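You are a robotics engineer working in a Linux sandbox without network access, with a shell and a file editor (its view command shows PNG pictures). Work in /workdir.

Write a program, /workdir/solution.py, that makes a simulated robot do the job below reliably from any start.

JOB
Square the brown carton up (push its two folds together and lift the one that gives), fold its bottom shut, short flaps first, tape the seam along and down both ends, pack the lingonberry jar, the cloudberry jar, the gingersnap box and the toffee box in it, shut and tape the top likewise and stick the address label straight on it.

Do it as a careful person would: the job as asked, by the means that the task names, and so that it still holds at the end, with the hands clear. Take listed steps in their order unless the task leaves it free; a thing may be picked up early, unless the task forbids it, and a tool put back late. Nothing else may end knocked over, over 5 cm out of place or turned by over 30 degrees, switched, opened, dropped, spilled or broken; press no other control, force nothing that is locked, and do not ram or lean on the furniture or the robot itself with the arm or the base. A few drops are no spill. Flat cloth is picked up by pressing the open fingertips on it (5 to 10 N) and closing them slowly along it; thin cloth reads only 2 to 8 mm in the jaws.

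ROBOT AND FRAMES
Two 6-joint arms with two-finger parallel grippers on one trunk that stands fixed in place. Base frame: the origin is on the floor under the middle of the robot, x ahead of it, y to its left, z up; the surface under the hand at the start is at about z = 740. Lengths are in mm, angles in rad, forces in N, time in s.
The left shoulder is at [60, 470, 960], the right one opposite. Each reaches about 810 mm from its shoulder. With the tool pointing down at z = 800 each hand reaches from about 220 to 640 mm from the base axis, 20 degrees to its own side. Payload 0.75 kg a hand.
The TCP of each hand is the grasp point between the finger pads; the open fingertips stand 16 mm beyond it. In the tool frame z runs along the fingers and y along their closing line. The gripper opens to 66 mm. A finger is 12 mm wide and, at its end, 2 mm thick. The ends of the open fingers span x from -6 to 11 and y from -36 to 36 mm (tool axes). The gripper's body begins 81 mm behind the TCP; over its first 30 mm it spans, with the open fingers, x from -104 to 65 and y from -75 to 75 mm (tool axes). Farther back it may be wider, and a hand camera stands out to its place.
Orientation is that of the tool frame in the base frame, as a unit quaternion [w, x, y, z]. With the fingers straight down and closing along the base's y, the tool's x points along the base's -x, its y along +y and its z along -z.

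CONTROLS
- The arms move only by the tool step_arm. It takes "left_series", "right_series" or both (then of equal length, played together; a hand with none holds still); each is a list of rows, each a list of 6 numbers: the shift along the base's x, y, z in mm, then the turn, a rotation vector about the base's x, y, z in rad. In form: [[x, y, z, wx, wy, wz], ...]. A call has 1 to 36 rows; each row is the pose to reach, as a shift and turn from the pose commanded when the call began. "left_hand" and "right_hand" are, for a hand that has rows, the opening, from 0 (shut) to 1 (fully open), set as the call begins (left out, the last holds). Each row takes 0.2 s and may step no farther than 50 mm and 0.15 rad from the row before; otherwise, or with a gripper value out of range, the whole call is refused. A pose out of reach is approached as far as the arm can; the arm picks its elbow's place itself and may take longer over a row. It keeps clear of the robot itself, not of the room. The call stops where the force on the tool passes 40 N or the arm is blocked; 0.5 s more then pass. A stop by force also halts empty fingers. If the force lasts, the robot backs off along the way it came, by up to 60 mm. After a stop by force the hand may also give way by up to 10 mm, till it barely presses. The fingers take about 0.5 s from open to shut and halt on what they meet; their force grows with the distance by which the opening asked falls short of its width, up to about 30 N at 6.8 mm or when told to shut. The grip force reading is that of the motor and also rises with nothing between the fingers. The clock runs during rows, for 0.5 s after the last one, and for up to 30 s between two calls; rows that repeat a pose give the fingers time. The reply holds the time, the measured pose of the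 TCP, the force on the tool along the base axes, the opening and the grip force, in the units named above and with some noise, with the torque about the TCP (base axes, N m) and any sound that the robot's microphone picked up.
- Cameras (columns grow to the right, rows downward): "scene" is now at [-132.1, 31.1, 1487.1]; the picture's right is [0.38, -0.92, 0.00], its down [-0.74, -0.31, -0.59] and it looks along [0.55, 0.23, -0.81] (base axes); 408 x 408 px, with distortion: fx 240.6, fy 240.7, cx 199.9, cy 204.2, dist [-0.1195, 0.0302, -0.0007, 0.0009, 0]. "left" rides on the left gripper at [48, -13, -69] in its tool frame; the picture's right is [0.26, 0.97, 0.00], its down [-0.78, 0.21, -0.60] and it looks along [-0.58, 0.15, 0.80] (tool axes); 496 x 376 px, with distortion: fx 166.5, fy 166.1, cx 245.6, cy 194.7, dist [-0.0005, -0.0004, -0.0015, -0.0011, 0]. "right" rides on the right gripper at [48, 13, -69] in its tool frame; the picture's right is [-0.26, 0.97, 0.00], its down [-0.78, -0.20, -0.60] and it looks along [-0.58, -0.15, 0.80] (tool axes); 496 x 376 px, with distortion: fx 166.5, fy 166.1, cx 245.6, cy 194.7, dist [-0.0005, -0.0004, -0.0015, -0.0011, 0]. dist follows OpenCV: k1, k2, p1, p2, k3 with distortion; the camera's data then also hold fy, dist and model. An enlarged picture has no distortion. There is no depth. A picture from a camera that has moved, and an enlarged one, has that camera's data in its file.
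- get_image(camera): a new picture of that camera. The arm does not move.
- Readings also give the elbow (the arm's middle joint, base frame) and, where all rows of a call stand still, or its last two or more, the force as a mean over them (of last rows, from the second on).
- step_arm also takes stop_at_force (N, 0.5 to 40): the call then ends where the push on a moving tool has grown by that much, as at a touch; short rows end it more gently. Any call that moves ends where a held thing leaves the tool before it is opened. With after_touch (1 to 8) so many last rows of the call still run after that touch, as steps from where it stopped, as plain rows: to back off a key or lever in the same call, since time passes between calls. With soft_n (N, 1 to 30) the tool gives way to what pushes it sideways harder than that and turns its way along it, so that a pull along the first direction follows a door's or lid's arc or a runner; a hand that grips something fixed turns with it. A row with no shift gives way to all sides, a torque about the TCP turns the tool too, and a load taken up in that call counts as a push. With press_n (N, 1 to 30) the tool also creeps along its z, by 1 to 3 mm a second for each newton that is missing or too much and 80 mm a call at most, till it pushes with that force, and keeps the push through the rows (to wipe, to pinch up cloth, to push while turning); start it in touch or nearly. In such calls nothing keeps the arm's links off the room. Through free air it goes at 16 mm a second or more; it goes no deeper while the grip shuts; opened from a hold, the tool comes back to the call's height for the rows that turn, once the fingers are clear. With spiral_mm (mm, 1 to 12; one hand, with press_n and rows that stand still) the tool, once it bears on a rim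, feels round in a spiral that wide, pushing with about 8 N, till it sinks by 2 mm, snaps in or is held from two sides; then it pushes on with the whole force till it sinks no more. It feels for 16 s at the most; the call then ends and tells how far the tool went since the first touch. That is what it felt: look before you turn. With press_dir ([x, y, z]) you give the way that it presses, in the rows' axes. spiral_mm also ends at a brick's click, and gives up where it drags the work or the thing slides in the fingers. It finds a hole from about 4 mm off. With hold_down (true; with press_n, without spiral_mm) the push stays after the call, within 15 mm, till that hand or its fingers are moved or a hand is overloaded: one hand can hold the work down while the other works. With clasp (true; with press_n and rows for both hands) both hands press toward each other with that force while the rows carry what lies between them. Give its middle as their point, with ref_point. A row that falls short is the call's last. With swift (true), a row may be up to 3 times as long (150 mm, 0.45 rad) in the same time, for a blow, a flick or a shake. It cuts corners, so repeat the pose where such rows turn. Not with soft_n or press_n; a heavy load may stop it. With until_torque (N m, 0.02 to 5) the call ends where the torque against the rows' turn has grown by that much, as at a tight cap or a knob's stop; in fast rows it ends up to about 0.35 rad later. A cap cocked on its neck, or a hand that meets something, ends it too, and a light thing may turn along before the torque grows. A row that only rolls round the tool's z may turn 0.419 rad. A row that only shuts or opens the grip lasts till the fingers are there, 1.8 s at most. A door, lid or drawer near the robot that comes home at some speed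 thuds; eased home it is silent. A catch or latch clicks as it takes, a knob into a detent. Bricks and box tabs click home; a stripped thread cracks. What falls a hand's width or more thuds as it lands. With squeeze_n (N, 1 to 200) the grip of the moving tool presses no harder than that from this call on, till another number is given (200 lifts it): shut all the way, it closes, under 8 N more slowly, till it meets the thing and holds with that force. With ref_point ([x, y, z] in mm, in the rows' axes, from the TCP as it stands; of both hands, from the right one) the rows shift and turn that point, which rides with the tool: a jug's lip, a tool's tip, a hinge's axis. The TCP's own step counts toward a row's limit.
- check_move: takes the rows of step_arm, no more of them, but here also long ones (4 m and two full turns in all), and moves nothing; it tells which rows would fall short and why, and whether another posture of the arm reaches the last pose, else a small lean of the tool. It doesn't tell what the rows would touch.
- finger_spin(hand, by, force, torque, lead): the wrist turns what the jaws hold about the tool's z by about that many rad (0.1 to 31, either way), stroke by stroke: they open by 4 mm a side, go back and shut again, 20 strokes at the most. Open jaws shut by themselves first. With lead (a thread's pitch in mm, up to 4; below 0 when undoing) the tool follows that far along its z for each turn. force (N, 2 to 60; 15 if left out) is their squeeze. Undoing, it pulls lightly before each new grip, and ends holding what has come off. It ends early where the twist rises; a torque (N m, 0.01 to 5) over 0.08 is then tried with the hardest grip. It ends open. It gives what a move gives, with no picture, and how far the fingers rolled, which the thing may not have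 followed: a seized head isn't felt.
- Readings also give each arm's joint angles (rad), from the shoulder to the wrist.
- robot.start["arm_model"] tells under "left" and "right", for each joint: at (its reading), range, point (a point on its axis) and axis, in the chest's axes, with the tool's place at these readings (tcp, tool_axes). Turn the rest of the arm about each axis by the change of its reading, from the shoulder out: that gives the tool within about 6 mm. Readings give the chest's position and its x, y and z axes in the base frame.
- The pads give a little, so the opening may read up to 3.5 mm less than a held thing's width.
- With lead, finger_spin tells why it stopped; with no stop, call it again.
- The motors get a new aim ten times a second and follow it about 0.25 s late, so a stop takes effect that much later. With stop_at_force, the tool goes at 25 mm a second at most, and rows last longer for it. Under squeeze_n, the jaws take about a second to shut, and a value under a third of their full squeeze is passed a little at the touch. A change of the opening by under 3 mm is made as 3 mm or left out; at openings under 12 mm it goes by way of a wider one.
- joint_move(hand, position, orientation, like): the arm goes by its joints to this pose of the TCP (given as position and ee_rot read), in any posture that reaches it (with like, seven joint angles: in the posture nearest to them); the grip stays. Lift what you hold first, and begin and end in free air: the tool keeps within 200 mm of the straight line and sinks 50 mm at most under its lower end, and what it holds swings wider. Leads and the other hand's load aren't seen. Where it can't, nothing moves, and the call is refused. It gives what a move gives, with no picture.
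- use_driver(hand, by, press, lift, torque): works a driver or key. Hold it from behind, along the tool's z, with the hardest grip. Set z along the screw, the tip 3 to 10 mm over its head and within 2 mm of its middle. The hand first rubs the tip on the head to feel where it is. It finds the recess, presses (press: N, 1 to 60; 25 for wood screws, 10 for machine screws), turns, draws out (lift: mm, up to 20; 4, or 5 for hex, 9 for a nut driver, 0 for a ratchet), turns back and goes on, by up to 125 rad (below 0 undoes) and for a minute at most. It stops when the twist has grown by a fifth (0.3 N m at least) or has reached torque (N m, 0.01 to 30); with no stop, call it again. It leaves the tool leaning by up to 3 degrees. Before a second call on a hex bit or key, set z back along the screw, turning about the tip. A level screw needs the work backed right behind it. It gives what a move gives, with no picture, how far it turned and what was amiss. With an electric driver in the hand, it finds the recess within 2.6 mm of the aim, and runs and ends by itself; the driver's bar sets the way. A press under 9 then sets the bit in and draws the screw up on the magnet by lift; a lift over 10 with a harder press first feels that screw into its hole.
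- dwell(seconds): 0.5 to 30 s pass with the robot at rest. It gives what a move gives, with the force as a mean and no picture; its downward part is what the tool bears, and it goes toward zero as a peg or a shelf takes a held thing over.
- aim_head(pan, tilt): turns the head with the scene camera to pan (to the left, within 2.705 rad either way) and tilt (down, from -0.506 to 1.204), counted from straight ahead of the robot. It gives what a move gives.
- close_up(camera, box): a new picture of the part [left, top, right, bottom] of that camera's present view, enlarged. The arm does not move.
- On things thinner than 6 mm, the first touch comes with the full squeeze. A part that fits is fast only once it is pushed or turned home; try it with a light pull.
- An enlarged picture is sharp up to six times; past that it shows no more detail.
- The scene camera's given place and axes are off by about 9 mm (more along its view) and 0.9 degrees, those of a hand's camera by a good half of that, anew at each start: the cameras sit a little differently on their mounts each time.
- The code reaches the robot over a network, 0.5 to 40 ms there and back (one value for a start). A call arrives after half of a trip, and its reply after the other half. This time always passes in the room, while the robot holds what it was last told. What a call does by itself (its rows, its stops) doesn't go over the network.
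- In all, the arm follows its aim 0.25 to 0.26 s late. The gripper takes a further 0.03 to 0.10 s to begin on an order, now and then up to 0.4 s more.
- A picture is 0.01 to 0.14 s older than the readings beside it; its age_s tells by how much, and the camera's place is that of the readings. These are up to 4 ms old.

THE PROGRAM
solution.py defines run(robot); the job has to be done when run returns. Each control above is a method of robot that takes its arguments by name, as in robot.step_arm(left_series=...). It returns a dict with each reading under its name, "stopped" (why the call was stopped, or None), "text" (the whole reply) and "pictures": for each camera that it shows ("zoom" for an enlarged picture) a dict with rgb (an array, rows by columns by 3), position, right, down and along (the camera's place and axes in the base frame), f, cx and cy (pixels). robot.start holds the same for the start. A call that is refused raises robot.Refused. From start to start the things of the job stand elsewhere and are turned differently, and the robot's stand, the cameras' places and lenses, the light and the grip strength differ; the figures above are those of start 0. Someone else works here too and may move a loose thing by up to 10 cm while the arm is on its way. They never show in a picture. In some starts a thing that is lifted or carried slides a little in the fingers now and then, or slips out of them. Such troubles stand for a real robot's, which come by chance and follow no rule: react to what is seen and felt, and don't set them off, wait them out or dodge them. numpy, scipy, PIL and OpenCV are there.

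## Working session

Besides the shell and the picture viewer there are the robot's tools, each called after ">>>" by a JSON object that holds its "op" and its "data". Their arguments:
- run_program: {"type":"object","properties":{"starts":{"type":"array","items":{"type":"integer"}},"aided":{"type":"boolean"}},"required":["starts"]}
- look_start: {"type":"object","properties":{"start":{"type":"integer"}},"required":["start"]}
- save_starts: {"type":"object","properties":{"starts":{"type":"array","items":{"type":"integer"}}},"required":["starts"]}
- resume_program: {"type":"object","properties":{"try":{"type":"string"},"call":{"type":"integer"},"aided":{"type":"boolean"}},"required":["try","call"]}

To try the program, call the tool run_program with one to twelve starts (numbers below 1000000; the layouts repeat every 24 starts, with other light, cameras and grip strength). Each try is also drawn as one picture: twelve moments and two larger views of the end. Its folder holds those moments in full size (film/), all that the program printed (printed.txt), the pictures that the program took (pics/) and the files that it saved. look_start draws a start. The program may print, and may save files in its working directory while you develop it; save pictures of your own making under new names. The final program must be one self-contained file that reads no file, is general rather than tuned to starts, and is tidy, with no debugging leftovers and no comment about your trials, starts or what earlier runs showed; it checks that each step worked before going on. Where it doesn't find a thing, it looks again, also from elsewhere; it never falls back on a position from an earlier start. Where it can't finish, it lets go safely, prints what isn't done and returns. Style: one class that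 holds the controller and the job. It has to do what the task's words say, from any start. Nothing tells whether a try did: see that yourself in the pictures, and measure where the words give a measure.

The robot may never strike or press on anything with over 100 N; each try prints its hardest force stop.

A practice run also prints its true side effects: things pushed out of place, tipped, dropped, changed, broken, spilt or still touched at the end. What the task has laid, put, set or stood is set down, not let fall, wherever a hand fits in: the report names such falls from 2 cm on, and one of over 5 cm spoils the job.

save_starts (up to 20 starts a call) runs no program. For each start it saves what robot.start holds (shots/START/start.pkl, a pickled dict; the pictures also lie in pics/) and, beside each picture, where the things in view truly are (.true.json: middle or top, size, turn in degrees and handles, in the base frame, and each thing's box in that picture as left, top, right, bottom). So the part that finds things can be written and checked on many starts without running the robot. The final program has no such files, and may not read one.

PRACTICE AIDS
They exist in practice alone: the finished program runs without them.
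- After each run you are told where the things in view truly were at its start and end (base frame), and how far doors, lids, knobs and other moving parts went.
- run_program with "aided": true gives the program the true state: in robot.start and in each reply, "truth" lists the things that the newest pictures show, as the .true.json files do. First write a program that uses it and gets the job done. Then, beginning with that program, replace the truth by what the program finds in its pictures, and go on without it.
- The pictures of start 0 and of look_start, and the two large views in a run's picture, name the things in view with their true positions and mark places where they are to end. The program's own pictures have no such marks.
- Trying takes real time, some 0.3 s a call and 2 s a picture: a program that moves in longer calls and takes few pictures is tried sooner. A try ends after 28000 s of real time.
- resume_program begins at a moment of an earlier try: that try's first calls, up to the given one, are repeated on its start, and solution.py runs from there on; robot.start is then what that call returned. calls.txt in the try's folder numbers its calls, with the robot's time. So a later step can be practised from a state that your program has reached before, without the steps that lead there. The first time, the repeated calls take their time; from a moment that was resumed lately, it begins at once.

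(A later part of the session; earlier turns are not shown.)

View /workdir/pics/m.png

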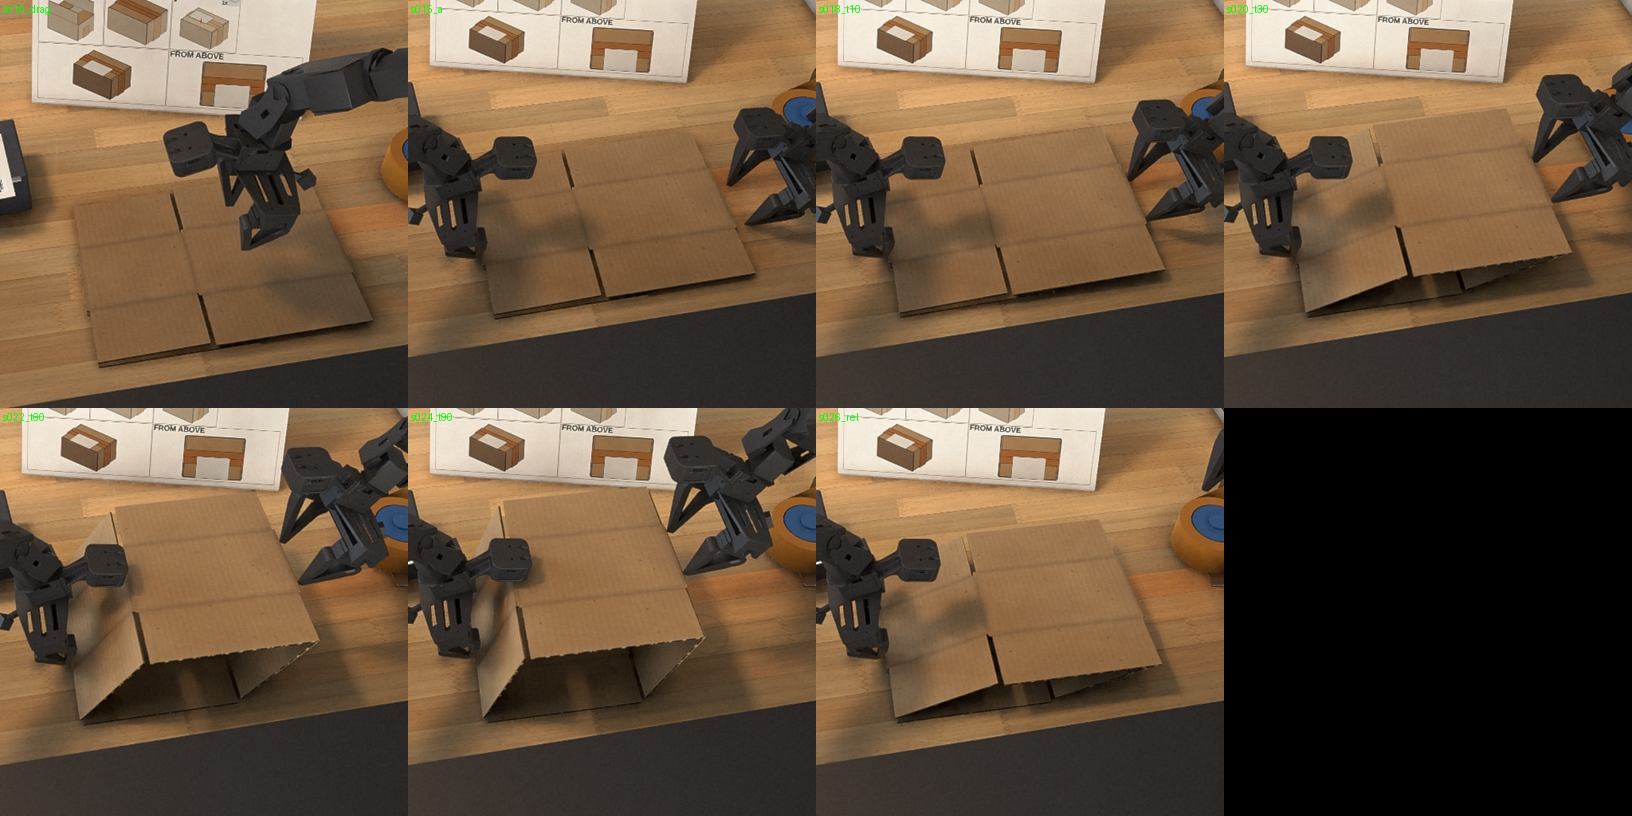

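```bash
cd /workdir/dev; ls -la; cat c0_geom.py
```

```text
total 464
drwxr-xr-x 2 agent agent   4096 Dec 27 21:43 .
drwxr-xr-x 8 agent agent   4096 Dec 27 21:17 ..
-rw-r--r-- 1 agent agent 189666 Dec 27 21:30 007_start20.pkl
-rw-r--r-- 1 agent agent 160902 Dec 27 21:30 007_start8.pkl
-rw-r--r-- 1 agent agent   2709 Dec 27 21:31 a.txt
-rw-r--r-- 1 agent agent   2719 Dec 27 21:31 b.txt
-rw-r--r-- 1 agent agent   6211 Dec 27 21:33 c0_geom.py
-rw-r--r-- 1 agent agent   9011 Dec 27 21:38 c1_motion.py
-rw-r--r-- 1 agent agent   7596 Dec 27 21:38 c2_cal.py
-rw-r--r-- 1 agent agent   3372 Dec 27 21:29 cal.py
-rw-r--r-- 1 agent agent    575 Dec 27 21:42 cal8.pkl
-rw-r--r-- 1 agent agent   2332 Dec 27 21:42 dev.py
-rw-r--r-- 1 agent agent   1338 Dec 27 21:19 e1.py
-rw-r--r-- 1 agent agent   1376 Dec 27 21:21 e2.py
-rw-r--r-- 1 agent agent   1108 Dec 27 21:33 e3.py
-rw-r--r-- 1 agent agent    899 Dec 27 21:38 e4.py
-rw-r--r-- 1 agent agent   1713 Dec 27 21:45 e5.py
-rw-r--r-- 1 agent agent   2993 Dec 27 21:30 fit.py
-rw-r--r-- 1 agent agent    768 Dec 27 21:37 fr.py
-rw-r--r-- 1 agent agent   5872 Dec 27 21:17 lib.py
-rwxr-xr-x 1 agent agent    910 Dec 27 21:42 mk.py
-rwxr-xr-x 1 agent agent    100 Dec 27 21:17 mk.sh
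-rwxr-xr-x 1 agent agent   2402 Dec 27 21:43 mock.py
-rw-r--r-- 1 agent agent   1265 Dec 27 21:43 mont.py
-rw-r--r-- 1 agent agent    832 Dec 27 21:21 tools.py
-rw-r--r-- 1 agent agent   2940 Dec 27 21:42 xv.py
import math

import cv2
import numpy as np
from scipy.optimize import least_squares
from scipy.spatial.transform import Rotation

HANDS = ('left', 'right')
TABLE = 740.0
UP = np.array([0.0, 0.0, 1.0])
DOWN = np.diag([-1.0, 1.0, -1.0])
FLANGE = np.array([[0.0, 0.0, 1.0], [0.0, 1.0, 0.0], [-1.0, 0.0, 0.0]])
JOINT_RANGE = np.array([[-3.054, 3.054], [-1.815, 1.221], [0.035, 3.106],
                        [-3.054, 3.054], [-1.832, 2.199], [-3.054, 3.054]])
TIP = 16.0                                  # fingertips beyond the TCP


class Failed(Exception):
    """A step of the job can't be done."""


def vec(*values):
    return np.array(values, float)


def unit(v):
    return np.asarray(v, float) / np.linalg.norm(v)


def turn(rotvec):
    return cv2.Rodrigues(np.asarray(rotvec, float))[0]


def turn_of(matrix):
    return Rotation.from_matrix(matrix).as_rotvec()


def rx(degrees):
    c, s = math.cos(math.radians(degrees)), math.sin(math.radians(degrees))
    return np.array([[1, 0, 0], [0, c, -s], [0, s, c]])


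def ry(degrees):
    c, s = math.cos(math.radians(degrees)), math.sin(math.radians(degrees))
    return np.array([[c, 0, s], [0, 1, 0], [-s, 0, c]])


def rz(degrees):
    c, s = math.cos(math.radians(degrees)), math.sin(math.radians(degrees))
    return np.array([[c, -s, 0], [s, c, 0], [0, 0, 1]])


def wrap(degrees, period=360.0):
    return (degrees + period / 2) % period - period / 2


def tool(heading, dip=90.0, roll=0.0):
    """Tool axes for fingers that point along a heading, `dip` degrees below level.
    At roll 0 the jaws close sideways and the hand's camera is underneath."""
    return rz(heading) @ ry(dip - 90) @ DOWN @ rz(roll)


def arm_frames(hand, q):
    """Shoulder, elbow, wrist, the six joint axes and the tool's axes."""
    side = -1 if hand == 'left' else 1
    a = np.degrees(q)
    shoulder = vec(60, -470 * side, 960)
    upper = rz(side * a[0]) @ ry(a[1])
    fore = upper @ ry(a[2] - 90)
    rolled = fore @ rx(side * a[3])
    axes = rolled @ ry(a[4]) @ rx(side * a[5]) @ FLANGE
    elbow = shoulder + upper @ vec(60, 0, 300)
    joints = np.array([side * UP, upper[:, 1], upper[:, 1], side * fore[:, 0], rolled[:, 1], side * axes[:, 2]])
    return shoulder, elbow, elbow + 300 * fore[:, 0], joints, axes


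def forward(hand, q):
    _, _, wrist, _, axes = arm_frames(hand, q)
    return wrist + 200 * axes[:, 2], axes


def inverse(hand, position, axes, near=None, margin=0.07):
    """Joint angles for a tool pose, nearest to `near`; None where it is out of reach."""
    side = -1 if hand == 'left' else 1
    w = np.asarray(position) - 200 * axes[:, 2] - vec(60, -470 * side, 960)
    upper, crank, span = math.hypot(60, 300), math.atan2(60, 300), np.linalg.norm(w)
    if not 100 < span < upper + 294:
        return None
    yaw = math.atan2(w[1], w[0])
    q2 = math.atan2(math.hypot(w[0], w[1]), w[2]) - crank - math.acos((upper**2 + span**2 - 9e4) / (2 * upper * span))
    q3 = math.pi + crank - math.acos((upper**2 + 9e4 - span**2) / (600 * upper))
    m = (rz(math.degrees(yaw)) @ ry(math.degrees(q2 + q3) - 90)).T @ axes @ FLANGE.T
    found = []
    for sign in (1, -1) if near is not None else (1,):
        q = vec(side * yaw, q2, q3, side * math.atan2(sign * m[1, 0], -sign * m[2, 0]),
                sign * math.acos(np.clip(m[0, 0], -1, 1)), side * math.atan2(sign * m[0, 1], sign * m[0, 2]))
        if (q > JOINT_RANGE[:, 0] + margin).all() and (q < JOINT_RANGE[:, 1] - margin).all():
            found.append(q)
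    if not found:
        return None
    return found[0] if near is None else min(found, key=lambda q: np.abs(q - near).sum())


def joint_loads(hand, q, mass=None, centre=None):
    """Gravity's torque on each joint (N m): of the arm itself, or of a mass at `centre` (tool axes)."""
    shoulder, elbow, wrist, joints, axes = arm_frames(hand, q)
    pivots = (shoulder, shoulder, elbow, wrist, wrist, wrist)
    if mass is None:
        masses = ((0.8, shoulder + 0.7 * (elbow - shoulder), 1), (0.75, elbow + 0.6 * (wrist - elbow), 2),
                  (0.72, wrist + axes @ vec(-8, 0, 90), 5))
    else:
        masses = ((mass, wrist + axes @ (vec(0, 0, 200) + centre), 5),)
    return np.array([sum(m * 0.00981 * (joints[j][1] * (at - pivots[j])[0] - joints[j][0] * (at - pivots[j])[1])
                         for m, at, link in masses if link >= j) for j in range(6)])


def project(view, points):
    p = np.atleast_2d(points) - view['position']
    depth = np.maximum(p @ view['along'], 1e-3)
    x, y = p @ view['right'] / depth, p @ view['down'] / depth
    if 'dist' in view:
        k1, k2, p1, p2, k3 = view['dist']
        r2 = np.minimum(x * x + y * y, 4.0)
        gain = 1 + r2 * (k1 + r2 * (k2 + r2 * k3))
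        x, y = (x * gain + 2 * p1 * x * y + p2 * (r2 + 2 * x * x),
                y * gain + p1 * (r2 + 2 * y * y) + 2 * p2 * x * y)
    return np.column_stack([view['f'] * x + view['cx'], view.get('fy', view['f']) * y + view['cy']])


def rays(view, pixels):
    pixels = np.atleast_2d(np.asarray(pixels, float))
    n = (pixels - (view['cx'], view['cy'])) / (view['f'], view.get('fy', view['f']))
    if 'dist' in view:
        n = cv2.undistortPoints(n[:, None, :], np.eye(3), np.asarray(view['dist'], float))[:, 0, :]
    d = n[:, :1] * view['right'] + n[:, 1:] * view['down'] + view['along']
    return d / np.linalg.norm(d, axis=1, keepdims=True)


def on_level(view, pixels, z):
    d = rays(view, pixels)
    return view['position'] + d * ((z - view['position'][2]) / d[:, 2])[:, None]


def displaced(view, position, rotation):
    """The same picture, taken from `position` by the camera turned by `rotation`."""
    return {**view, 'position': position, **{k: rotation @ view[k] for k in ('right', 'down', 'along')}}


def resample(view, origin, across, along, size):
    """The picture as it falls on a plane: pixel (u, v) shows origin + u * across + v * along."""
    u, v = np.meshgrid(np.arange(size[0]), np.arange(size[1]))
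    points = origin + u.reshape(-1, 1) * across + v.reshape(-1, 1) * along
    pixels = np.clip(project(view, points), -50, 5000).astype(np.float32).reshape(size[1], size[0], 2)
    return cv2.remap(view['rgb'], pixels, None, cv2.INTER_LINEAR)
```

```bash
cd /workdir/dev; cat c1_motion.py; cat dev.py; cat mk.py; cat e5.py
```

```text
class Motion:
    SAG = vec(0, -3.3, -1.1, 0, 0, 0) / 1000              # rad for each N m of the arm's weight
    RUB = vec(2.2, 7.0, 7.5, 3.0, 3.0, 2.6) / 1000        # rad that a joint trails its command
    RUB_LOADED = vec(0, 1.5, 0, 0, 0, 0) / 1000           # and more for each N m

    def init_motion(self, robot):
        self.robot = robot
        self.reading = robot.start
        self.joint_error = {h: np.zeros(6) for h in HANDS}
        self.mount_error = {c: np.zeros(6) for c in HANDS + ('scene',)}
        self.aim, self.sent, self.slack, self.trim = {}, {}, {}, {}
        self.load = {h: None for h in HANDS}
        for hand in HANDS:
            self.restart(hand)

    # ------------------------------------------------------------------ arms

    def call(self, name, **arguments):
        reply = getattr(self.robot, name)(**arguments)
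        if 'left_position' in reply:
            self.reading = reply
        return reply

    def read_joints(self, hand):
        return np.delete(np.array(self.reading[hand + '_joint angles'], float), 2)

    def joints(self, hand):
        return self.read_joints(hand) + self.joint_error[hand]

    def pose(self, hand):
        return forward(hand, self.joints(hand))

    def aimed(self, hand):
        return forward(hand, self.aim[hand])

    def width(self, hand):
        return self.reading[hand + '_gripper_width']

    def restart(self, hand):
        """Take the arm's present pose as the commanded one."""
        self.aim[hand] = self.joints(hand)
        self.sent[hand] = self.read_joints(hand) + self.SAG * joint_loads(hand, self.aim[hand])
        self.slack[hand] = np.zeros(6)
        self.trim[hand] = np.zeros(6)

    def order(self, hand, q):
        """The joint command that brings the soft, rubbing joints to the true angles q."""
        self.slack[hand] = np.clip(self.slack[hand] + (q - self.aim[hand]) / 0.002, -1, 1)
        self.trim[hand] = self.trim[hand] * np.exp(-np.abs(q - self.aim[hand]) / 0.08)
        self.aim[hand] = q
        weight = joint_loads(hand, q)
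        rubbing = self.slack[hand] * (self.RUB + self.RUB_LOADED * np.abs(weight))
        return q - self.joint_error[hand] + self.SAG * weight + rubbing + self.trim[hand]

    def send(self, orders, grips=None, **options):
        """Play lists of joint commands; says whether the arms went through without a stop."""
        hands = list(orders)
        last = {h: self.sent[h] for h in hands}
        rows = []
        for step in zip(*orders.values()):
            step = dict(zip(hands, step))
            parts = max(self.row_count(h, last[h], step[h], 46, 0.135) for h in hands)
            rows += [{h: last[h] + (step[h] - last[h]) * (k + 1) / parts for h in hands} for k in range(parts)]
            last = step
        while rows:
            series = {h: [] for h in hands}
            begin = {h: forward(h, self.sent[h]) for h in hands}
            count = 0
            for row in rows[:36]:
                poses = {h: forward(h, row[h]) for h in hands}
                turns = {h: turn_of(poses[h][1] @ begin[h][1].T) for h in hands}
                if max(np.linalg.norm(t) for t in turns.values()) > 2.8:
                    break
                for h in hands:
                    series[h].append([float(v) for v in (*(poses[h][0] - begin[h][0]), *turns[h])])
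                count += 1
            arguments = {h + '_series': series[h] for h in hands}
            arguments.update({h + '_hand': float(np.clip(w / 66.0, 0, 1)) for h, w in (grips or {}).items()})
            if self.call('step_arm', **arguments, **options)['stopped']:
                for h in hands:
                    self.restart(h)
                return False
            self.sent.update(rows[count - 1])
            rows = rows[count:]
        return True

    @staticmethod
    def row_count(hand, q0, q1, stride, swing):
        (p0, r0), (p1, r1) = forward(hand, q0), forward(hand, q1)
        return max(1, math.ceil(max(np.linalg.norm(p1 - p0) / stride, np.linalg.norm(turn_of(r1 @ r0.T)) / swing)))

    def play(self, tracks, grips=None, rest=0, **options):
        """Play lists of true joint angles, one list a hand; the shorter list waits at its end."""
        length = max(len(t) for t in tracks.values()) + rest
        orders = {h: [self.order(h, t[min(i, len(t) - 1)]) for i in range(length)] for h, t in tracks.items()}
        return self.send(orders, grips, **options)

    def trace(self, paths, stride=20.0, swing=0.09, start=None):
        """Joint tracks along straight lines through poses (position, axes), the hands in step."""
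        q = {h: (start or self.aim)[h] for h in paths}
        here = {h: forward(h, q[h]) for h in paths}
        tracks = {h: [] for h in paths}
        for i in range(max(len(p) for p in paths.values())):
            goal = {h: p[min(i, len(p) - 1)] for h, p in paths.items()}
            shift = {h: goal[h][0] - here[h][0] for h in paths}
            spin = {h: turn_of(goal[h][1] @ here[h][1].T) for h in paths}
            count = max(1, *(math.ceil(max(np.linalg.norm(shift[h]) / stride, np.linalg.norm(spin[h]) / swing) - 1e-6)
                             for h in paths))
            for h in paths:
                for k in range(1, count + 1):
                    found = inverse(h, here[h][0] + shift[h] * k / count, turn(spin[h] * k / count) @ here[h][1], q[h])
                    if found is None or np.abs(found - q[h]).max() > 1.0:
                        raise Failed(f'the {h} hand cannot reach {np.round(goal[h][0])}')
                    q[h] = found
                    tracks[h].append(found)
            here = goal
        return tracks

    def follow(self, paths, stride=20.0, swing=0.09, grips=None, **options):
        return self.play(self.trace(paths, stride, swing), grips, **options)

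    def move(self, hand, position, axes=None, grip=None, **options):
        axes = self.aimed(hand)[1] if axes is None else axes
        return self.follow({hand: [(position, axes)]}, grips=None if grip is None else {hand: grip}, **options)

    def shift(self, hand, by, **options):
        return self.move(hand, self.aimed(hand)[0] + by, **options)

    def grip(self, grips, rows=3, **options):
        return self.send({h: [self.sent[h]] * rows for h in grips}, grips, **options)

    def swing_to(self, goals, grips=None, pace=1.0):
        """Go to poses through free air, by the joints."""
        tracks = {}
        for hand, (position, axes) in goals.items():
            q = inverse(hand, position, axes)
            if q is None:
                raise Failed(f'the {hand} hand cannot reach {np.round(position)}')
            way = [self.aim[hand] + (q - self.aim[hand]) * s for s in np.linspace(0, 1, 9)]
            count = sum(self.row_count(hand, a, b, 4.0 * pace, 0.012 * pace) for a, b in zip(way, way[1:])) // 10 + 2
            tracks[hand] = [way[0] + (q - way[0]) * (1 - (1 - s)**1.3) for s in np.linspace(0, 1, count + 1)[1:]]
        return self.play(tracks, grips)

    def lag(self, hand):
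        """How far the TCP is behind its aim."""
        return self.aimed(hand)[0] - self.pose(hand)[0]

    def settle(self, *hands, within=1.0):
        """In free air: take out what is left between aim and reading."""
        for _ in range(3):
            off = [h for h in hands if np.linalg.norm(self.lag(h)) > within
                   or np.abs(self.aim[h] - self.joints(h)).max() > 0.012 * within]
            if not off:
                return
            orders = {}
            for h in off:
                miss = self.aim[h] - self.joints(h)
                moving = np.abs(miss) > 0.0012
                self.trim[h] = self.trim[h] + np.where(moving, miss, 0)
                self.slack[h] = np.where(moving, np.sign(miss), self.slack[h])
                orders[h] = [self.order(h, self.aim[h])] * 2
            self.send(orders)

    # --------------------------------------------------------------- cameras

    def corrected(self, camera, picture, q=None, joint_error=None, mount=None):
        """A picture with its camera's true place."""
        mount = self.mount_error[camera] if mount is None else mount
        if camera == 'scene':
            axes = np.column_stack([picture['right'], picture['down'], picture['along']])
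            return displaced(picture, picture['position'] + axes @ mount[:3], axes @ turn(mount[3:]) @ axes.T)
        q = self.read_joints(camera) if q is None else q
        joint_error = self.joint_error[camera] if joint_error is None else joint_error
        (p0, r0), (p1, r1) = forward(camera, q), forward(camera, q + joint_error)
        return displaced(picture, p1 + r1 @ (r0.T @ (picture['position'] - p0) + mount[:3]), r1 @ turn(mount[3:]) @ r0.T)

    def picture(self, camera):
        return self.call('get_image', camera=camera)['pictures'][camera]

    def enlarged(self, camera, box):
        return self.call('close_up', camera=camera, box=[int(round(v)) for v in box])['pictures']['zoom']

import pickle, time, json, os
np.set_printoptions(precision=1, suppress=True, linewidth=170)
class Dev:
    n=0
    def call(self,name,**k):
        self.n+=1
        r=super().call(name,**k)
        if not hasattr(self,'truth'): self.truth={}
        self.take_truth(r)
        if r.get('stopped'): print('STOP',self.n,r['stopped'])
        for l in r['text'].split('\n'):
            if not l.startswith(('time_s','left_','right_','chest','head pan','left joints','right joints','picture','truth','taken','stops so far','stopped in')) and 'times; it has' not in l and l.strip() and name!='check_move': print('  >>',self.n,l[:200])
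        return r
    def take_truth(self,r):
        if r.get('truth'):
            self.fresh=set()
            for t in r['truth']:
                k=t['name'].replace('brown carton ','').replace('brown ',''); self.truth[k]=t; self.fresh.add(k)
    def show(self,*hs,tag=''):
        for h in hs:
            p,R=self.pose(h)
            print(self.n,tag,h[0],'p',p,'lag',self.lag(h),'rot',np.degrees(turn_of(self.aimed(h)[1]@R.T)),'F',np.round(self.reading[h+'_ft_force']),'w',self.width(h),self.reading[h+'_gripper_force'])
    def cs(self,tag=''):
        ab=lambda k:''.join(w[:2] if i==0 else w[0].upper() for i,w in enumerate(k.split()))
        c=self.truth.get('carton') if 'carton' in self.fresh else None
        print(self.n,tag,'%.0fs'%self.reading['time_s'],c and (c['centre'],c['yaw'],c['tilt']),' '.join('%s=%d'%(ab(k),t['now']) for k,t in sorted(self.truth.items()) if 'now' in t and k in self.fresh))
    def dump(self,name):
        pickle.dump({k:v for k,v in self.__dict__.items() if k not in('robot','reading')},open(name+'.pkl','wb')); print('saved',name,'at call',self.n)
    def snap(self,P,span=450,name=None):
        """scene close-up around a point"""
        if getattr(self,'head',None)!=tuple(self.reading['head pan, tilt']) or not hasattr(self,'ov'):
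            self.ov=self.picture('scene'); self.head=tuple(self.reading['head pan, tilt'])
        v=self.corrected('scene',self.ov); u=project(v,P)[0]; r=span/2*v['f']/np.linalg.norm(P-v['position'])
        u=np.clip(u,r+1,407-r)
        z=self.corrected('scene',self.enlarged('scene',(u[0]-r,u[1]-r,u[0]+r,u[1]+r)))
        if name: cv2.imwrite('s%03d_%s.png'%(self.n,name),z['rgb'][...,::-1])
        return z
#!/usr/bin/env python3
"""mk.py exp.py [state.pkl]: builds ../solution.py for an experiment"""
import sys,glob,base64,zlib,re,py_compile
src=''.join(open(f).read() for f in sorted(glob.glob('/workdir/dev/c[0-9]*.py')))
classes=[c for c in re.findall(r'^class (\w+):',src,re.M)]
src+='\n'+open('/workdir/dev/dev.py').read()
src+='\nclass B(Dev,%s):\n    def __init__(self,robot):\n        self.truth={}; self.fresh=set(); self.init_motion(robot)\n        if STATE:\n            st=pickle.load(open(STATE,"rb")); self.__dict__.update(st)\n            if "aim" not in st: [self.restart(h) for h in HANDS]\n        self.take_truth(robot.start)\n'%','.join(classes[::-1])
src+='import base64,zlib\nSTATE=%r\n'%(__import__('os').path.abspath(sys.argv[2]) if len(sys.argv)>2 else None)
src+=open(sys.argv[1]).read()
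open('/workdir/solution.py','w').write(src); py_compile.compile('/workdir/solution.py',doraise=True)
tcp=lambda tip,R:(tip-14*R[:,2],R)
def run(robot):
    b=B(robot); b.park(*HANDS); b.call('aim_head',pan=-0.15,tilt=0.85)
    b.picture('scene')
    c=b.truth['carton']; O=vec(*c['centre'][:2],TABLE); Rc=rz(c['yaw']); yaw=c['yaw']
    W=lambda x,y,z:O+Rc@vec(x,y,z)
    R=tool(yaw+180,80)
    b.swing_to({'right':tcp(W(75,0,60),R)},{'right':66}); b.move('right',*tcp(W(75,0,16),R)); b.show('right')
    b.play({'right':[b.aim['right']]*3},press_n=5,press_dir=[0,0,-1]); b.show('right')
    b.shift('right',vec(-80,-10,0),stride=10,press_n=5,press_dir=[0,0,-1]); b.show('right')
    b.shift('right',vec(0,0,100)); b.show('right')
    b.snap(W(70,0,50),520,'drag'); b.cs()
    c=b.truth['carton']; O=vec(*c['centre'][:2],TABLE); Rc=rz(c['yaw']); yaw=c['yaw']
    RL=tool(yaw,75); RR=tool(yaw+180,60)
    b.swing_to({'left':tcp(W(-125,0,120),RL),'right':tcp(W(262,0,120),RR)},{'left':66,'right':66})
    b.follow({'left':[tcp(W(-115,0,15),RL)],'right':[tcp(W(255,0,15),RR)]}); b.settle(*HANDS)
    b.follow({'left':[tcp(W(-112,0,3),RL)],'right':[tcp(W(252,0,4),RR)]}); b.show(*HANDS)
    b.follow({'left':[tcp(W(-102,0,3),RL)],'right':[tcp(W(244,0,4),RR)]},stride=4); b.show(*HANDS)
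    b.snap(W(70,0,50),520,'a'); b.cs()
    b.follow({'right':[tcp(W(237,0,4),RR)]},stride=4); b.show(*HANDS)
    arc=lambda t:tcp(W(100+136*math.cos(math.radians(t)),0,4+130*math.sin(math.radians(t))),RR)
    for t0,t1 in ((0,10),(10,30),(30,60),(60,90)):
        b.follow({'right':[arc(t) for t in np.linspace(t0,t1,5)[1:]]},stride=8); b.show(*HANDS)
        b.snap(W(70,0,50),520,'t%d'%t1); b.cs()
    b.dump('sq')
    b.shift('right',Rc@vec(150,0,60)); b.snap(W(70,0,50),520,'rel'); b.cs()
    b.call('dwell',seconds=10);  b.cs()
```

```bash
cd /workdir/dev; cat c2_cal.py; cat mock.py; cat mont.py; ls ../runs ../runs/012_start8; cat ../runs/012_start8/printed.txt
```

```text
class Calib:
    MAP_ORIGIN, MAP_STEP, MAP_SIZE = vec(900, 720, TABLE), 1.5, (1040, 480)

    # ----------------------------------------------------------- calibration

    def table_map(self, view):
        return resample(view, self.MAP_ORIGIN, vec(0, -self.MAP_STEP, 0), vec(-self.MAP_STEP, 0, 0), self.MAP_SIZE)

    def map_points(self, pixels):
        return self.MAP_ORIGIN - self.MAP_STEP * np.column_stack([pixels[:, 1], pixels[:, 0], 0 * pixels[:, 0]])

    @staticmethod
    def grain(image):
        """The wood's pattern without the shading, and where there is wood."""
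        f = image.astype(np.float32) + 4
        wood = (f[..., 0] > 1.08 * f[..., 1]) & (f[..., 1] > 1.05 * f[..., 2]) & (f[..., 0] > 35)
        wood = cv2.erode(wood.astype(np.uint8), np.ones((5, 5), np.uint8)).astype(np.float32)
        level = np.log(f[..., 1] + f[..., 2]) * wood
        fine, coarse = (cv2.GaussianBlur(level, (0, 0), s) / (cv2.GaussianBlur(wood, (0, 0), s) + 1e-4) for s in (1, 6))
        return np.clip(fine - coarse, -0.1, 0.1) * wood, wood

    def match_grain(self, reference, view, search):
        """Pixels of a hand's picture, and the points of the table's map that they show."""
        pattern, wood = self.grain(self.table_map(view))
        half, pairs = 14, []
        edge = half + search
        for v in range(edge, self.MAP_SIZE[1] - edge, 12):
            for u in range(edge, self.MAP_SIZE[0] - edge, 12):
                patch = np.s_[v - half:v + half + 1, u - half:u + half + 1]
                away = self.MAP_ORIGIN - self.MAP_STEP * vec(v, u, 0) - view['position']
                if math.hypot(away[0], away[1]) > -1.8 * away[2] or wood[patch].mean() < 0.95:
                    continue
                score = cv2.matchTemplate(reference[v - edge:v + edge + 1, u - edge:u + edge + 1], pattern[patch],
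                                          cv2.TM_CCOEFF_NORMED)
                _, best, _, (i, j) = cv2.minMaxLoc(score)
                if best < 0.55 or not (0 < i < 2 * search and 0 < j < 2 * search):
                    continue
                bend_u, bend_v = 2 * best - score[j, i - 1] - score[j, i + 1], 2 * best - score[j - 1, i] - score[j + 1, i]
                if min(bend_u, bend_v) > 0.01:
                    pairs.append((u, v, u + i - search + (score[j, i + 1] - score[j, i - 1]) / (2 * bend_u),
                                  v + j - search + (score[j + 1, i] - score[j - 1, i]) / (2 * bend_v)))
        return np.array(pairs, float).reshape(-1, 4)

    def register(self, reference, view, search):
        """Tie a hand's picture to the table's map: pixels and map points, or None."""
        x = np.zeros(6)
        for reach in (search, 8, 4):
            current = displaced(view, view['position'] + x[:3], turn(x[3:]))
            pairs = self.match_grain(reference, current, reach)
            if len(pairs) < 12:
                return None
            pixels, points = project(current, self.map_points(pairs[:, :2])), self.map_points(pairs[:, 2:])
            good = np.ones(len(pairs), bool)
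            if reach == search:
                good = cv2.estimateAffine2D(pairs[:, :2].copy(), pairs[:, 2:].copy(), ransacReprojThreshold=3)[1][:, 0] > 0

            def misses(x, keep):
                return project(displaced(view, view['position'] + x[:3], turn(x[3:])), points[keep]) - pixels[keep]

            x = least_squares(lambda x: np.r_[misses(x, good).ravel(), x[:3] / 30, x[3:] / 0.1], x, loss='cauchy',
                              f_scale=0.6, x_scale=[1, 1, 1, 0.004, 0.004, 0.004]).x
        good = np.linalg.norm(misses(x, slice(None)), axis=1) < 1.0
        if good.sum() < max(14, 0.5 * len(good)):
            return None
        keep = np.flatnonzero(good)[np.linspace(0, good.sum() - 1, min(30, good.sum())).astype(int)]
        return pixels[keep], points[keep]

    def adjust(self, overview, ties):
        """Fit the joints' and the cameras' errors to all the ties between the hands' pictures and the overview."""
        spread = np.r_[6, 6, 14, [0.011] * 3, *[np.r_[0.02, 0.015, 0.015, [0.04] * 3, 4, 4, 6, [0.007] * 3]] * 2]

        def misses(x):
            scene = self.corrected('scene', overview, mount=x[:6])
            out = [x / spread]
            for hand, picture, q, pixels, scene_pixels in ties:
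                own = x[6:18] if hand == 'left' else x[18:]
                view = self.corrected(hand, picture, q, own[:6], own[6:])
                out.append((project(view, on_level(scene, scene_pixels, TABLE)) - pixels).ravel() / 3)
            return np.concatenate(out)

        first = np.r_[self.mount_error['scene'], *[np.r_[self.joint_error[h], self.mount_error[h]] for h in HANDS]]
        fit = least_squares(misses, first, loss='soft_l1', f_scale=0.5, x_scale=spread)
        self.mount_error['scene'] = fit.x[:6]
        for hand, own in zip(HANDS, (fit.x[6:18], fit.x[18:])):
            self.aim[hand] = self.aim[hand] + own[:6] - self.joint_error[hand]
            self.joint_error[hand], self.mount_error[hand] = own[:6], own[6:]
        return 3 * np.median(np.abs(fit.fun[len(spread):]))

    def park(self, *hands):
        self.swing_to({h: (vec(300, 520 if h == 'left' else -520, 1090), DOWN) for h in hands})

    def calibrate(self):
        """The hands' cameras and the head's camera look at the same wood from several postures."""
        self.park(*HANDS)
        self.call('aim_head', pan=0.0, tilt=0.85)
        overview = self.picture('scene')
        self.tiles = []
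        mosaic = np.zeros(self.MAP_SIZE[::-1] + (3,), np.uint8)
        for y in (380, -30, -440):
            u, v = project(overview, vec(470, y, TABLE))[0]
            u = np.clip(u, 63, overview['rgb'].shape[1] - 63)
            self.tiles.append(self.enlarged('scene', (u - 62, v - 62, u + 62, v + 62)))
            part = self.table_map(self.tiles[-1])
            seen = cv2.erode(part.max(axis=2), np.ones((5, 5), np.uint8)) > 0
            mosaic[seen] = part[seen]
        reference, _ = self.grain(mosaic)
        ties = []
        postures = ((420, 440, 960, 0, 85, 0), (430, 330, 940, 50, 60, 10), (400, 400, 930, 30, 70, 95),
                    (330, 190, 940, 85, 65, 60), (400, 170, 930, 65, 50, -20), (470, 300, 920, 20, 55, -85),
                    (500, 450, 900, -20, 65, -60), (380, 330, 910, 80, 95, 0), (420, 260, 930, 95, 35, 100))
        for x, y, z, heading, dip, roll in postures:
            self.swing_to({h: (vec(x, s * y, z), tool(-s * heading, dip, s * roll)) for h, s in zip(HANDS, (1, -1))})
            for hand in HANDS:
                picture = self.picture(hand)
                known = any(t[0] == hand for t in ties)
                guess = self.corrected(hand, picture)
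                drift = self.corrected('scene', overview)
                centre = np.r_[guess['position'][:2], TABLE]
                offset = on_level(overview, project(drift, centre), TABLE)[0] - centre
                guess['position'] = guess['position'] + offset
                found = self.register(reference, guess, 20 if known else 40)
                print(hand, None if found is None else len(found[0]))
                if found is not None:
                    ties.append((hand, picture, self.read_joints(hand), found[0], project(overview, found[1])))
            if ties:
                miss = self.adjust(overview, ties)
        self.ties, self.overview = ties, overview
        print('miss', miss)
        if min(sum(t[0] == h for t in ties) for h in HANDS) < 4 or miss > 2.0:
            raise Failed('the hands could not be calibrated on the table')

#!/usr/bin/env python3
"""kinematic dry run of ../solution.py: mock.py START [state.pkl]"""
import sys,pickle,json,runpy,os,io,contextlib,traceback
import numpy as np
from c0_geom import *
class Refused(Exception): pass
class Mock:
    Refused=Refused
    def __init__(s,i,st):
        s.start=pickle.load(open(f'/workdir/shots/{i}/start.pkl','rb')); th={}
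        for c in('scene','left','right'):
            for t in json.load(open(f'/workdir/shots/{i}/pics/000_{c}.true.json'))['things']: th[t['name']]=t
        if i==8: th['blue tape gun']={'name':'blue tape gun','centre':[427,-540,769],'yaw':-9}
        s.start['truth']=list(th.values()); s.r=dict(s.start); s.pics=s.start['pictures']; s.t=0
        s.q={h:np.delete(np.array(s.r[h+'_joint angles']),2) for h in HANDS}
        if st and 'sent' in st:
            s.q=dict(st['sent']); s.start=s.rep()
    def rep(s):
        r=dict(s.r); r['time_s']=s.t; r['text']=''
        for h in HANDS: r[h+'_joint angles']=list(np.insert(s.q[h],2,0)); r[h+'_position']=list(forward(h,s.q[h])[0])
        return r
    def step_arm(s,**k):
        n=0
        for h in HANDS:
            if h+'_hand' in k: s.r[h+'_gripper_width']=66*k[h+'_hand']
            if h+'_series' not in k: continue
            p,R=forward(h,s.q[h]); n=len(k[h+'_series']); last=np.zeros(3),np.eye(3)
            for row in k[h+'_series']:
                T=turn(row[3:]); assert np.linalg.norm(row[:3]-last[0])<=50 and np.linalg.norm(turn_of(T@last[1].T))<=.15,'row too long'
                last=np.array(row[:3]),T
                q=inverse(h,p+row[:3],T@R,s.q[h],margin=0)
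                if q is None: print('MOCK unreachable',h,p+row[:3],file=sys.stderr)
                else: s.q[h]=q
        s.t+=.2*n+.5
        return s.rep()
    def get_image(s,camera): return {**s.rep(),'pictures':s.pics}
    def close_up(s,camera,box): return {'text':'','stopped':None,'pictures':{'zoom':s.pics[camera]}}
    def aim_head(s,pan,tilt): return s.rep()
    def dwell(s,seconds): s.t+=seconds; return s.rep()
os.makedirs('/tmp/mock',exist_ok=True); 
g=runpy.run_path('/workdir/solution.py'); os.chdir('/tmp/mock')
m=Mock(int(sys.argv[1]),pickle.load(open(g['STATE'],'rb')) if g.get('STATE') else None)
o=io.StringIO()
try:
    with contextlib.redirect_stdout(o): g['run'](m)
    print('mock ok, %.0f s'%m.t)
except Exception: print(o.getvalue()[-600:]); traceback.print_exc(limit=-5)
import sys,glob
from PIL import Image, ImageDraw
# usage: mont.py run cols size ids...
run=sorted(glob.glob('/workdir/runs/*'))[-1] if sys.argv[1]=='L' else glob.glob('/workdir/runs/%s_*'%sys.argv[1].zfill(3))[0] if '/' not in sys.argv[1] else sys.argv[1]
cols=int(sys.argv[2]); size=int(sys.argv[3])
fs=[]
for a in sys.argv[4:]:
    if a=='all': fs+=[f for f in sorted(glob.glob(run+'/pics/*.png')) if '/000_' not in f]
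    elif a=='film': fs+=sorted(glob.glob(run+'/film/*.png'))
    elif '-' in a and '*' not in a:
        lo,hi=map(int,a.split('-')); fs+=[f for f in sorted(glob.glob(run+'/pics/*.png')) if lo<=int(f.split('/')[-1].split('_')[0])<=hi]
    elif a.isdigit(): fs+=sorted(glob.glob(run+'/pics/%03d_*.png'%int(a)))
    else: fs+=sorted(glob.glob(run+'/'+a))
ims=[Image.open(f).convert('RGB') for f in fs]
ims=[i.resize((size,int(i.height*size/i.width)),Image.LANCZOS) for i in ims]
rows=(len(ims)+cols-1)//cols
hs=[max(i.height for i in ims[r*cols:(r+1)*cols]) for r in range(rows)]
W=Image.new('RGB',(size*min(cols,len(ims)),sum(hs)))
for k,(i,f) in enumerate(zip(ims,fs)):
    ImageDraw.Draw(i).text((3,3),f.split('/')[-1][:-4],fill=(0,255,0))
    W.paste(i,(size*(k%cols),sum(hs[:k//cols])))
W.save('/workdir/pics/m.png'); print(W.size,len(ims))
../runs:
002_start1
004_start0
005_start14
006_start14
007_start20
007_start8
008_start8
008_start9
009_start8
010_start8
011_start8
012_start8

../runs/012_start8:
calls.txt
film
film.png
pics
printed.txt
s010_drag.png
s015_a.png
s018_t10.png
s020_t30.png
s022_t60.png
s024_t90.png
s026_rel.png
solution.py
sq.pkl
5  r p [ 444.4 -210.6  771. ] lag [-1.1  0.2 -1.2] rot [-0.   0.1 -0. ] F [ 1. -0.  7.] w 65.9 0.0
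6  r p [ 444.1 -210.9  770.1] lag [-0.8  0.4 -0.3] rot [ 0.   0.1 -0.1] F [-1. -2. 13.] w 65.9 0.0
7  r p [ 378.4 -215.1  771.6] lag [-15.   -5.3  -1.8] rot [-2.2  2.8  1. ] F [16.  6. 12.] w 64.8 0.0
8  r p [ 363.5 -222.3  850.5] lag [-0.2  1.9 19.3] rot [ 0.2 -0.3  0.2] F [-2. -1. -7.] w 65.9 0.0
10  15s ([373.0, -138.0, 742.0], -90.0, 0) baBF=0 baTF=0 baW=178 frBF=0 frTF=0 leBF=0 leTF=0 leW=2
STOP 12 stopped in row 6 (right hand): the force on the tool passed its limit at 40 N (the readings are from after the stop); the commanded pose is now the measured one
13  l p [373.4 -21.4 758.7] lag [-0.4 -0.9 -2.2] rot [ 0.1 -0.1 -0.2] F [-10.  15.   8.] w 65.9 0.1
13  r p [ 371.9 -401.   758.8] lag [ 1.1  4.  -2.7] rot [-0.3  0.  -0.2] F [-12. -13.  23.] w 65.9 0.2
14  l p [377.5 -29.7 759.4] lag [-4.5 -2.7 -2.9] rot [ 0.1 -0.1 -0.9] F [-9. 15.  5.] w 65.9 0.4
14  r p [ 372.8 -401.8  759.2] lag [ 0.2 12.8 -3.1] rot [0.3 0.4 0. ] F [ -8. -27.  28.] w 66.2 0.1
15  23s ([373.0, -139.0, 742.0], -90.0, 0) baBF=0 baTF=0 baW=178 frBF=0 frTF=0 leBF=0 leTF=0 leW=2
STOP 16 stopped in row 2 (right hand): the force on the tool passed its limit at 45 N (the readings are from after the stop); the commanded pose is now the measured one
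16  l p [374.9 -32.8 759.1] lag [-1.9  0.4 -2.6] rot [ 0.1  0.1 -0.3] F [-8. 11.  0.] w 65.9 0.0
16  r p [ 373.4 -398.4  759.4] lag [0. 0. 0.] rot [0. 0. 0.] F [ 1.  2. -0.] w 65.9 0.0
17  l p [378.4 -29.2 759. ] lag [-5.4 -3.1 -2.5] rot [-0.4  0.2 -0.2] F [-3.  9.  4.] w 65.9 0.1
17  r p [ 371.1 -385.2  775.1] lag [1.9 6.2 3.6] rot [ 0.2 -0.1  0. ] F [ 4. -7. -8.] w 65.9 0.0
18  26s ([374.0, -138.0, 746.0], -90.0, 2) baBF=0 baTF=0 baW=178 frBF=0 frTF=0 leBF=0 leTF=0 leW=2
19  l p [379.2 -27.8 758.8] lag [-6.2 -4.6 -2.3] rot [-0.6  0.2 -0.1] F [-2.  8.  3.] w 65.9 0.0
19  r p [ 373.  -371.9  817.5] lag [0.  9.1 3.6] rot [ 0.6 -0.1  0.1] F [-2. -8. -7.] w 65.9 0.0
20  28s ([374.0, -137.0, 743.0], -90.0, 1) baBF=0 baTF=0 baW=155 frBF=0 frTF=0 leBF=0 leTF=0 leW=24 riBF=0
21  l p [380.1 -26.7 758.7] lag [-7.1 -5.7 -2.1] rot [-0.7  0.2 -0. ] F [-1. 10.  4.] w 65.9 0.0
21  r p [ 377.1 -323.1  874.3] lag [-4.1 10.1 -5.6] rot [0.1 1.1 0.6] F [ -3. -14.   7.] w 65.9 0.0
22  31s ([374.0, -138.0, 742.0], -90.0, 0) baBF=0 baTF=0 baW=123 frBF=0 frTF=0 leBF=0 leTF=0 leW=57 riBF=0
STOP 23 stopped in row 10 (right hand): the force on the tool passed its limit at 40 N (the readings are from after the stop); the commanded pose is now the measured one
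23  l p [386.9 -23.4 763.2] lag [-13.9  -8.9  -6.7] rot [-0.6  0.8  0.8] F [-6. 10.  2.] w 65.9 0.1
23  r p [ 384.5 -294.9  889.2] lag [0. 0. 0.] rot [0. 0. 0.] F [ 7. -0.  2.] w 65.9 0.0
24  33s ([377.0, -135.0, 742.0], -91.0, 0) baTF=0 baW=112 frTF=0 leBF=0 leTF=0 leW=67 riBF=0 riTF=0 riW=67
saved sq at call 24
26  35s ([377.0, -136.0, 742.0], -91.0, 0) baW=157 frBF=0 frTF=0 leBF=0 leTF=0 leW=22
27  46s ([377.0, -136.0, 742.0], -91.0, 0) baW=157 frBF=0 frTF=0 leBF=0 leTF=0 leW=22
```

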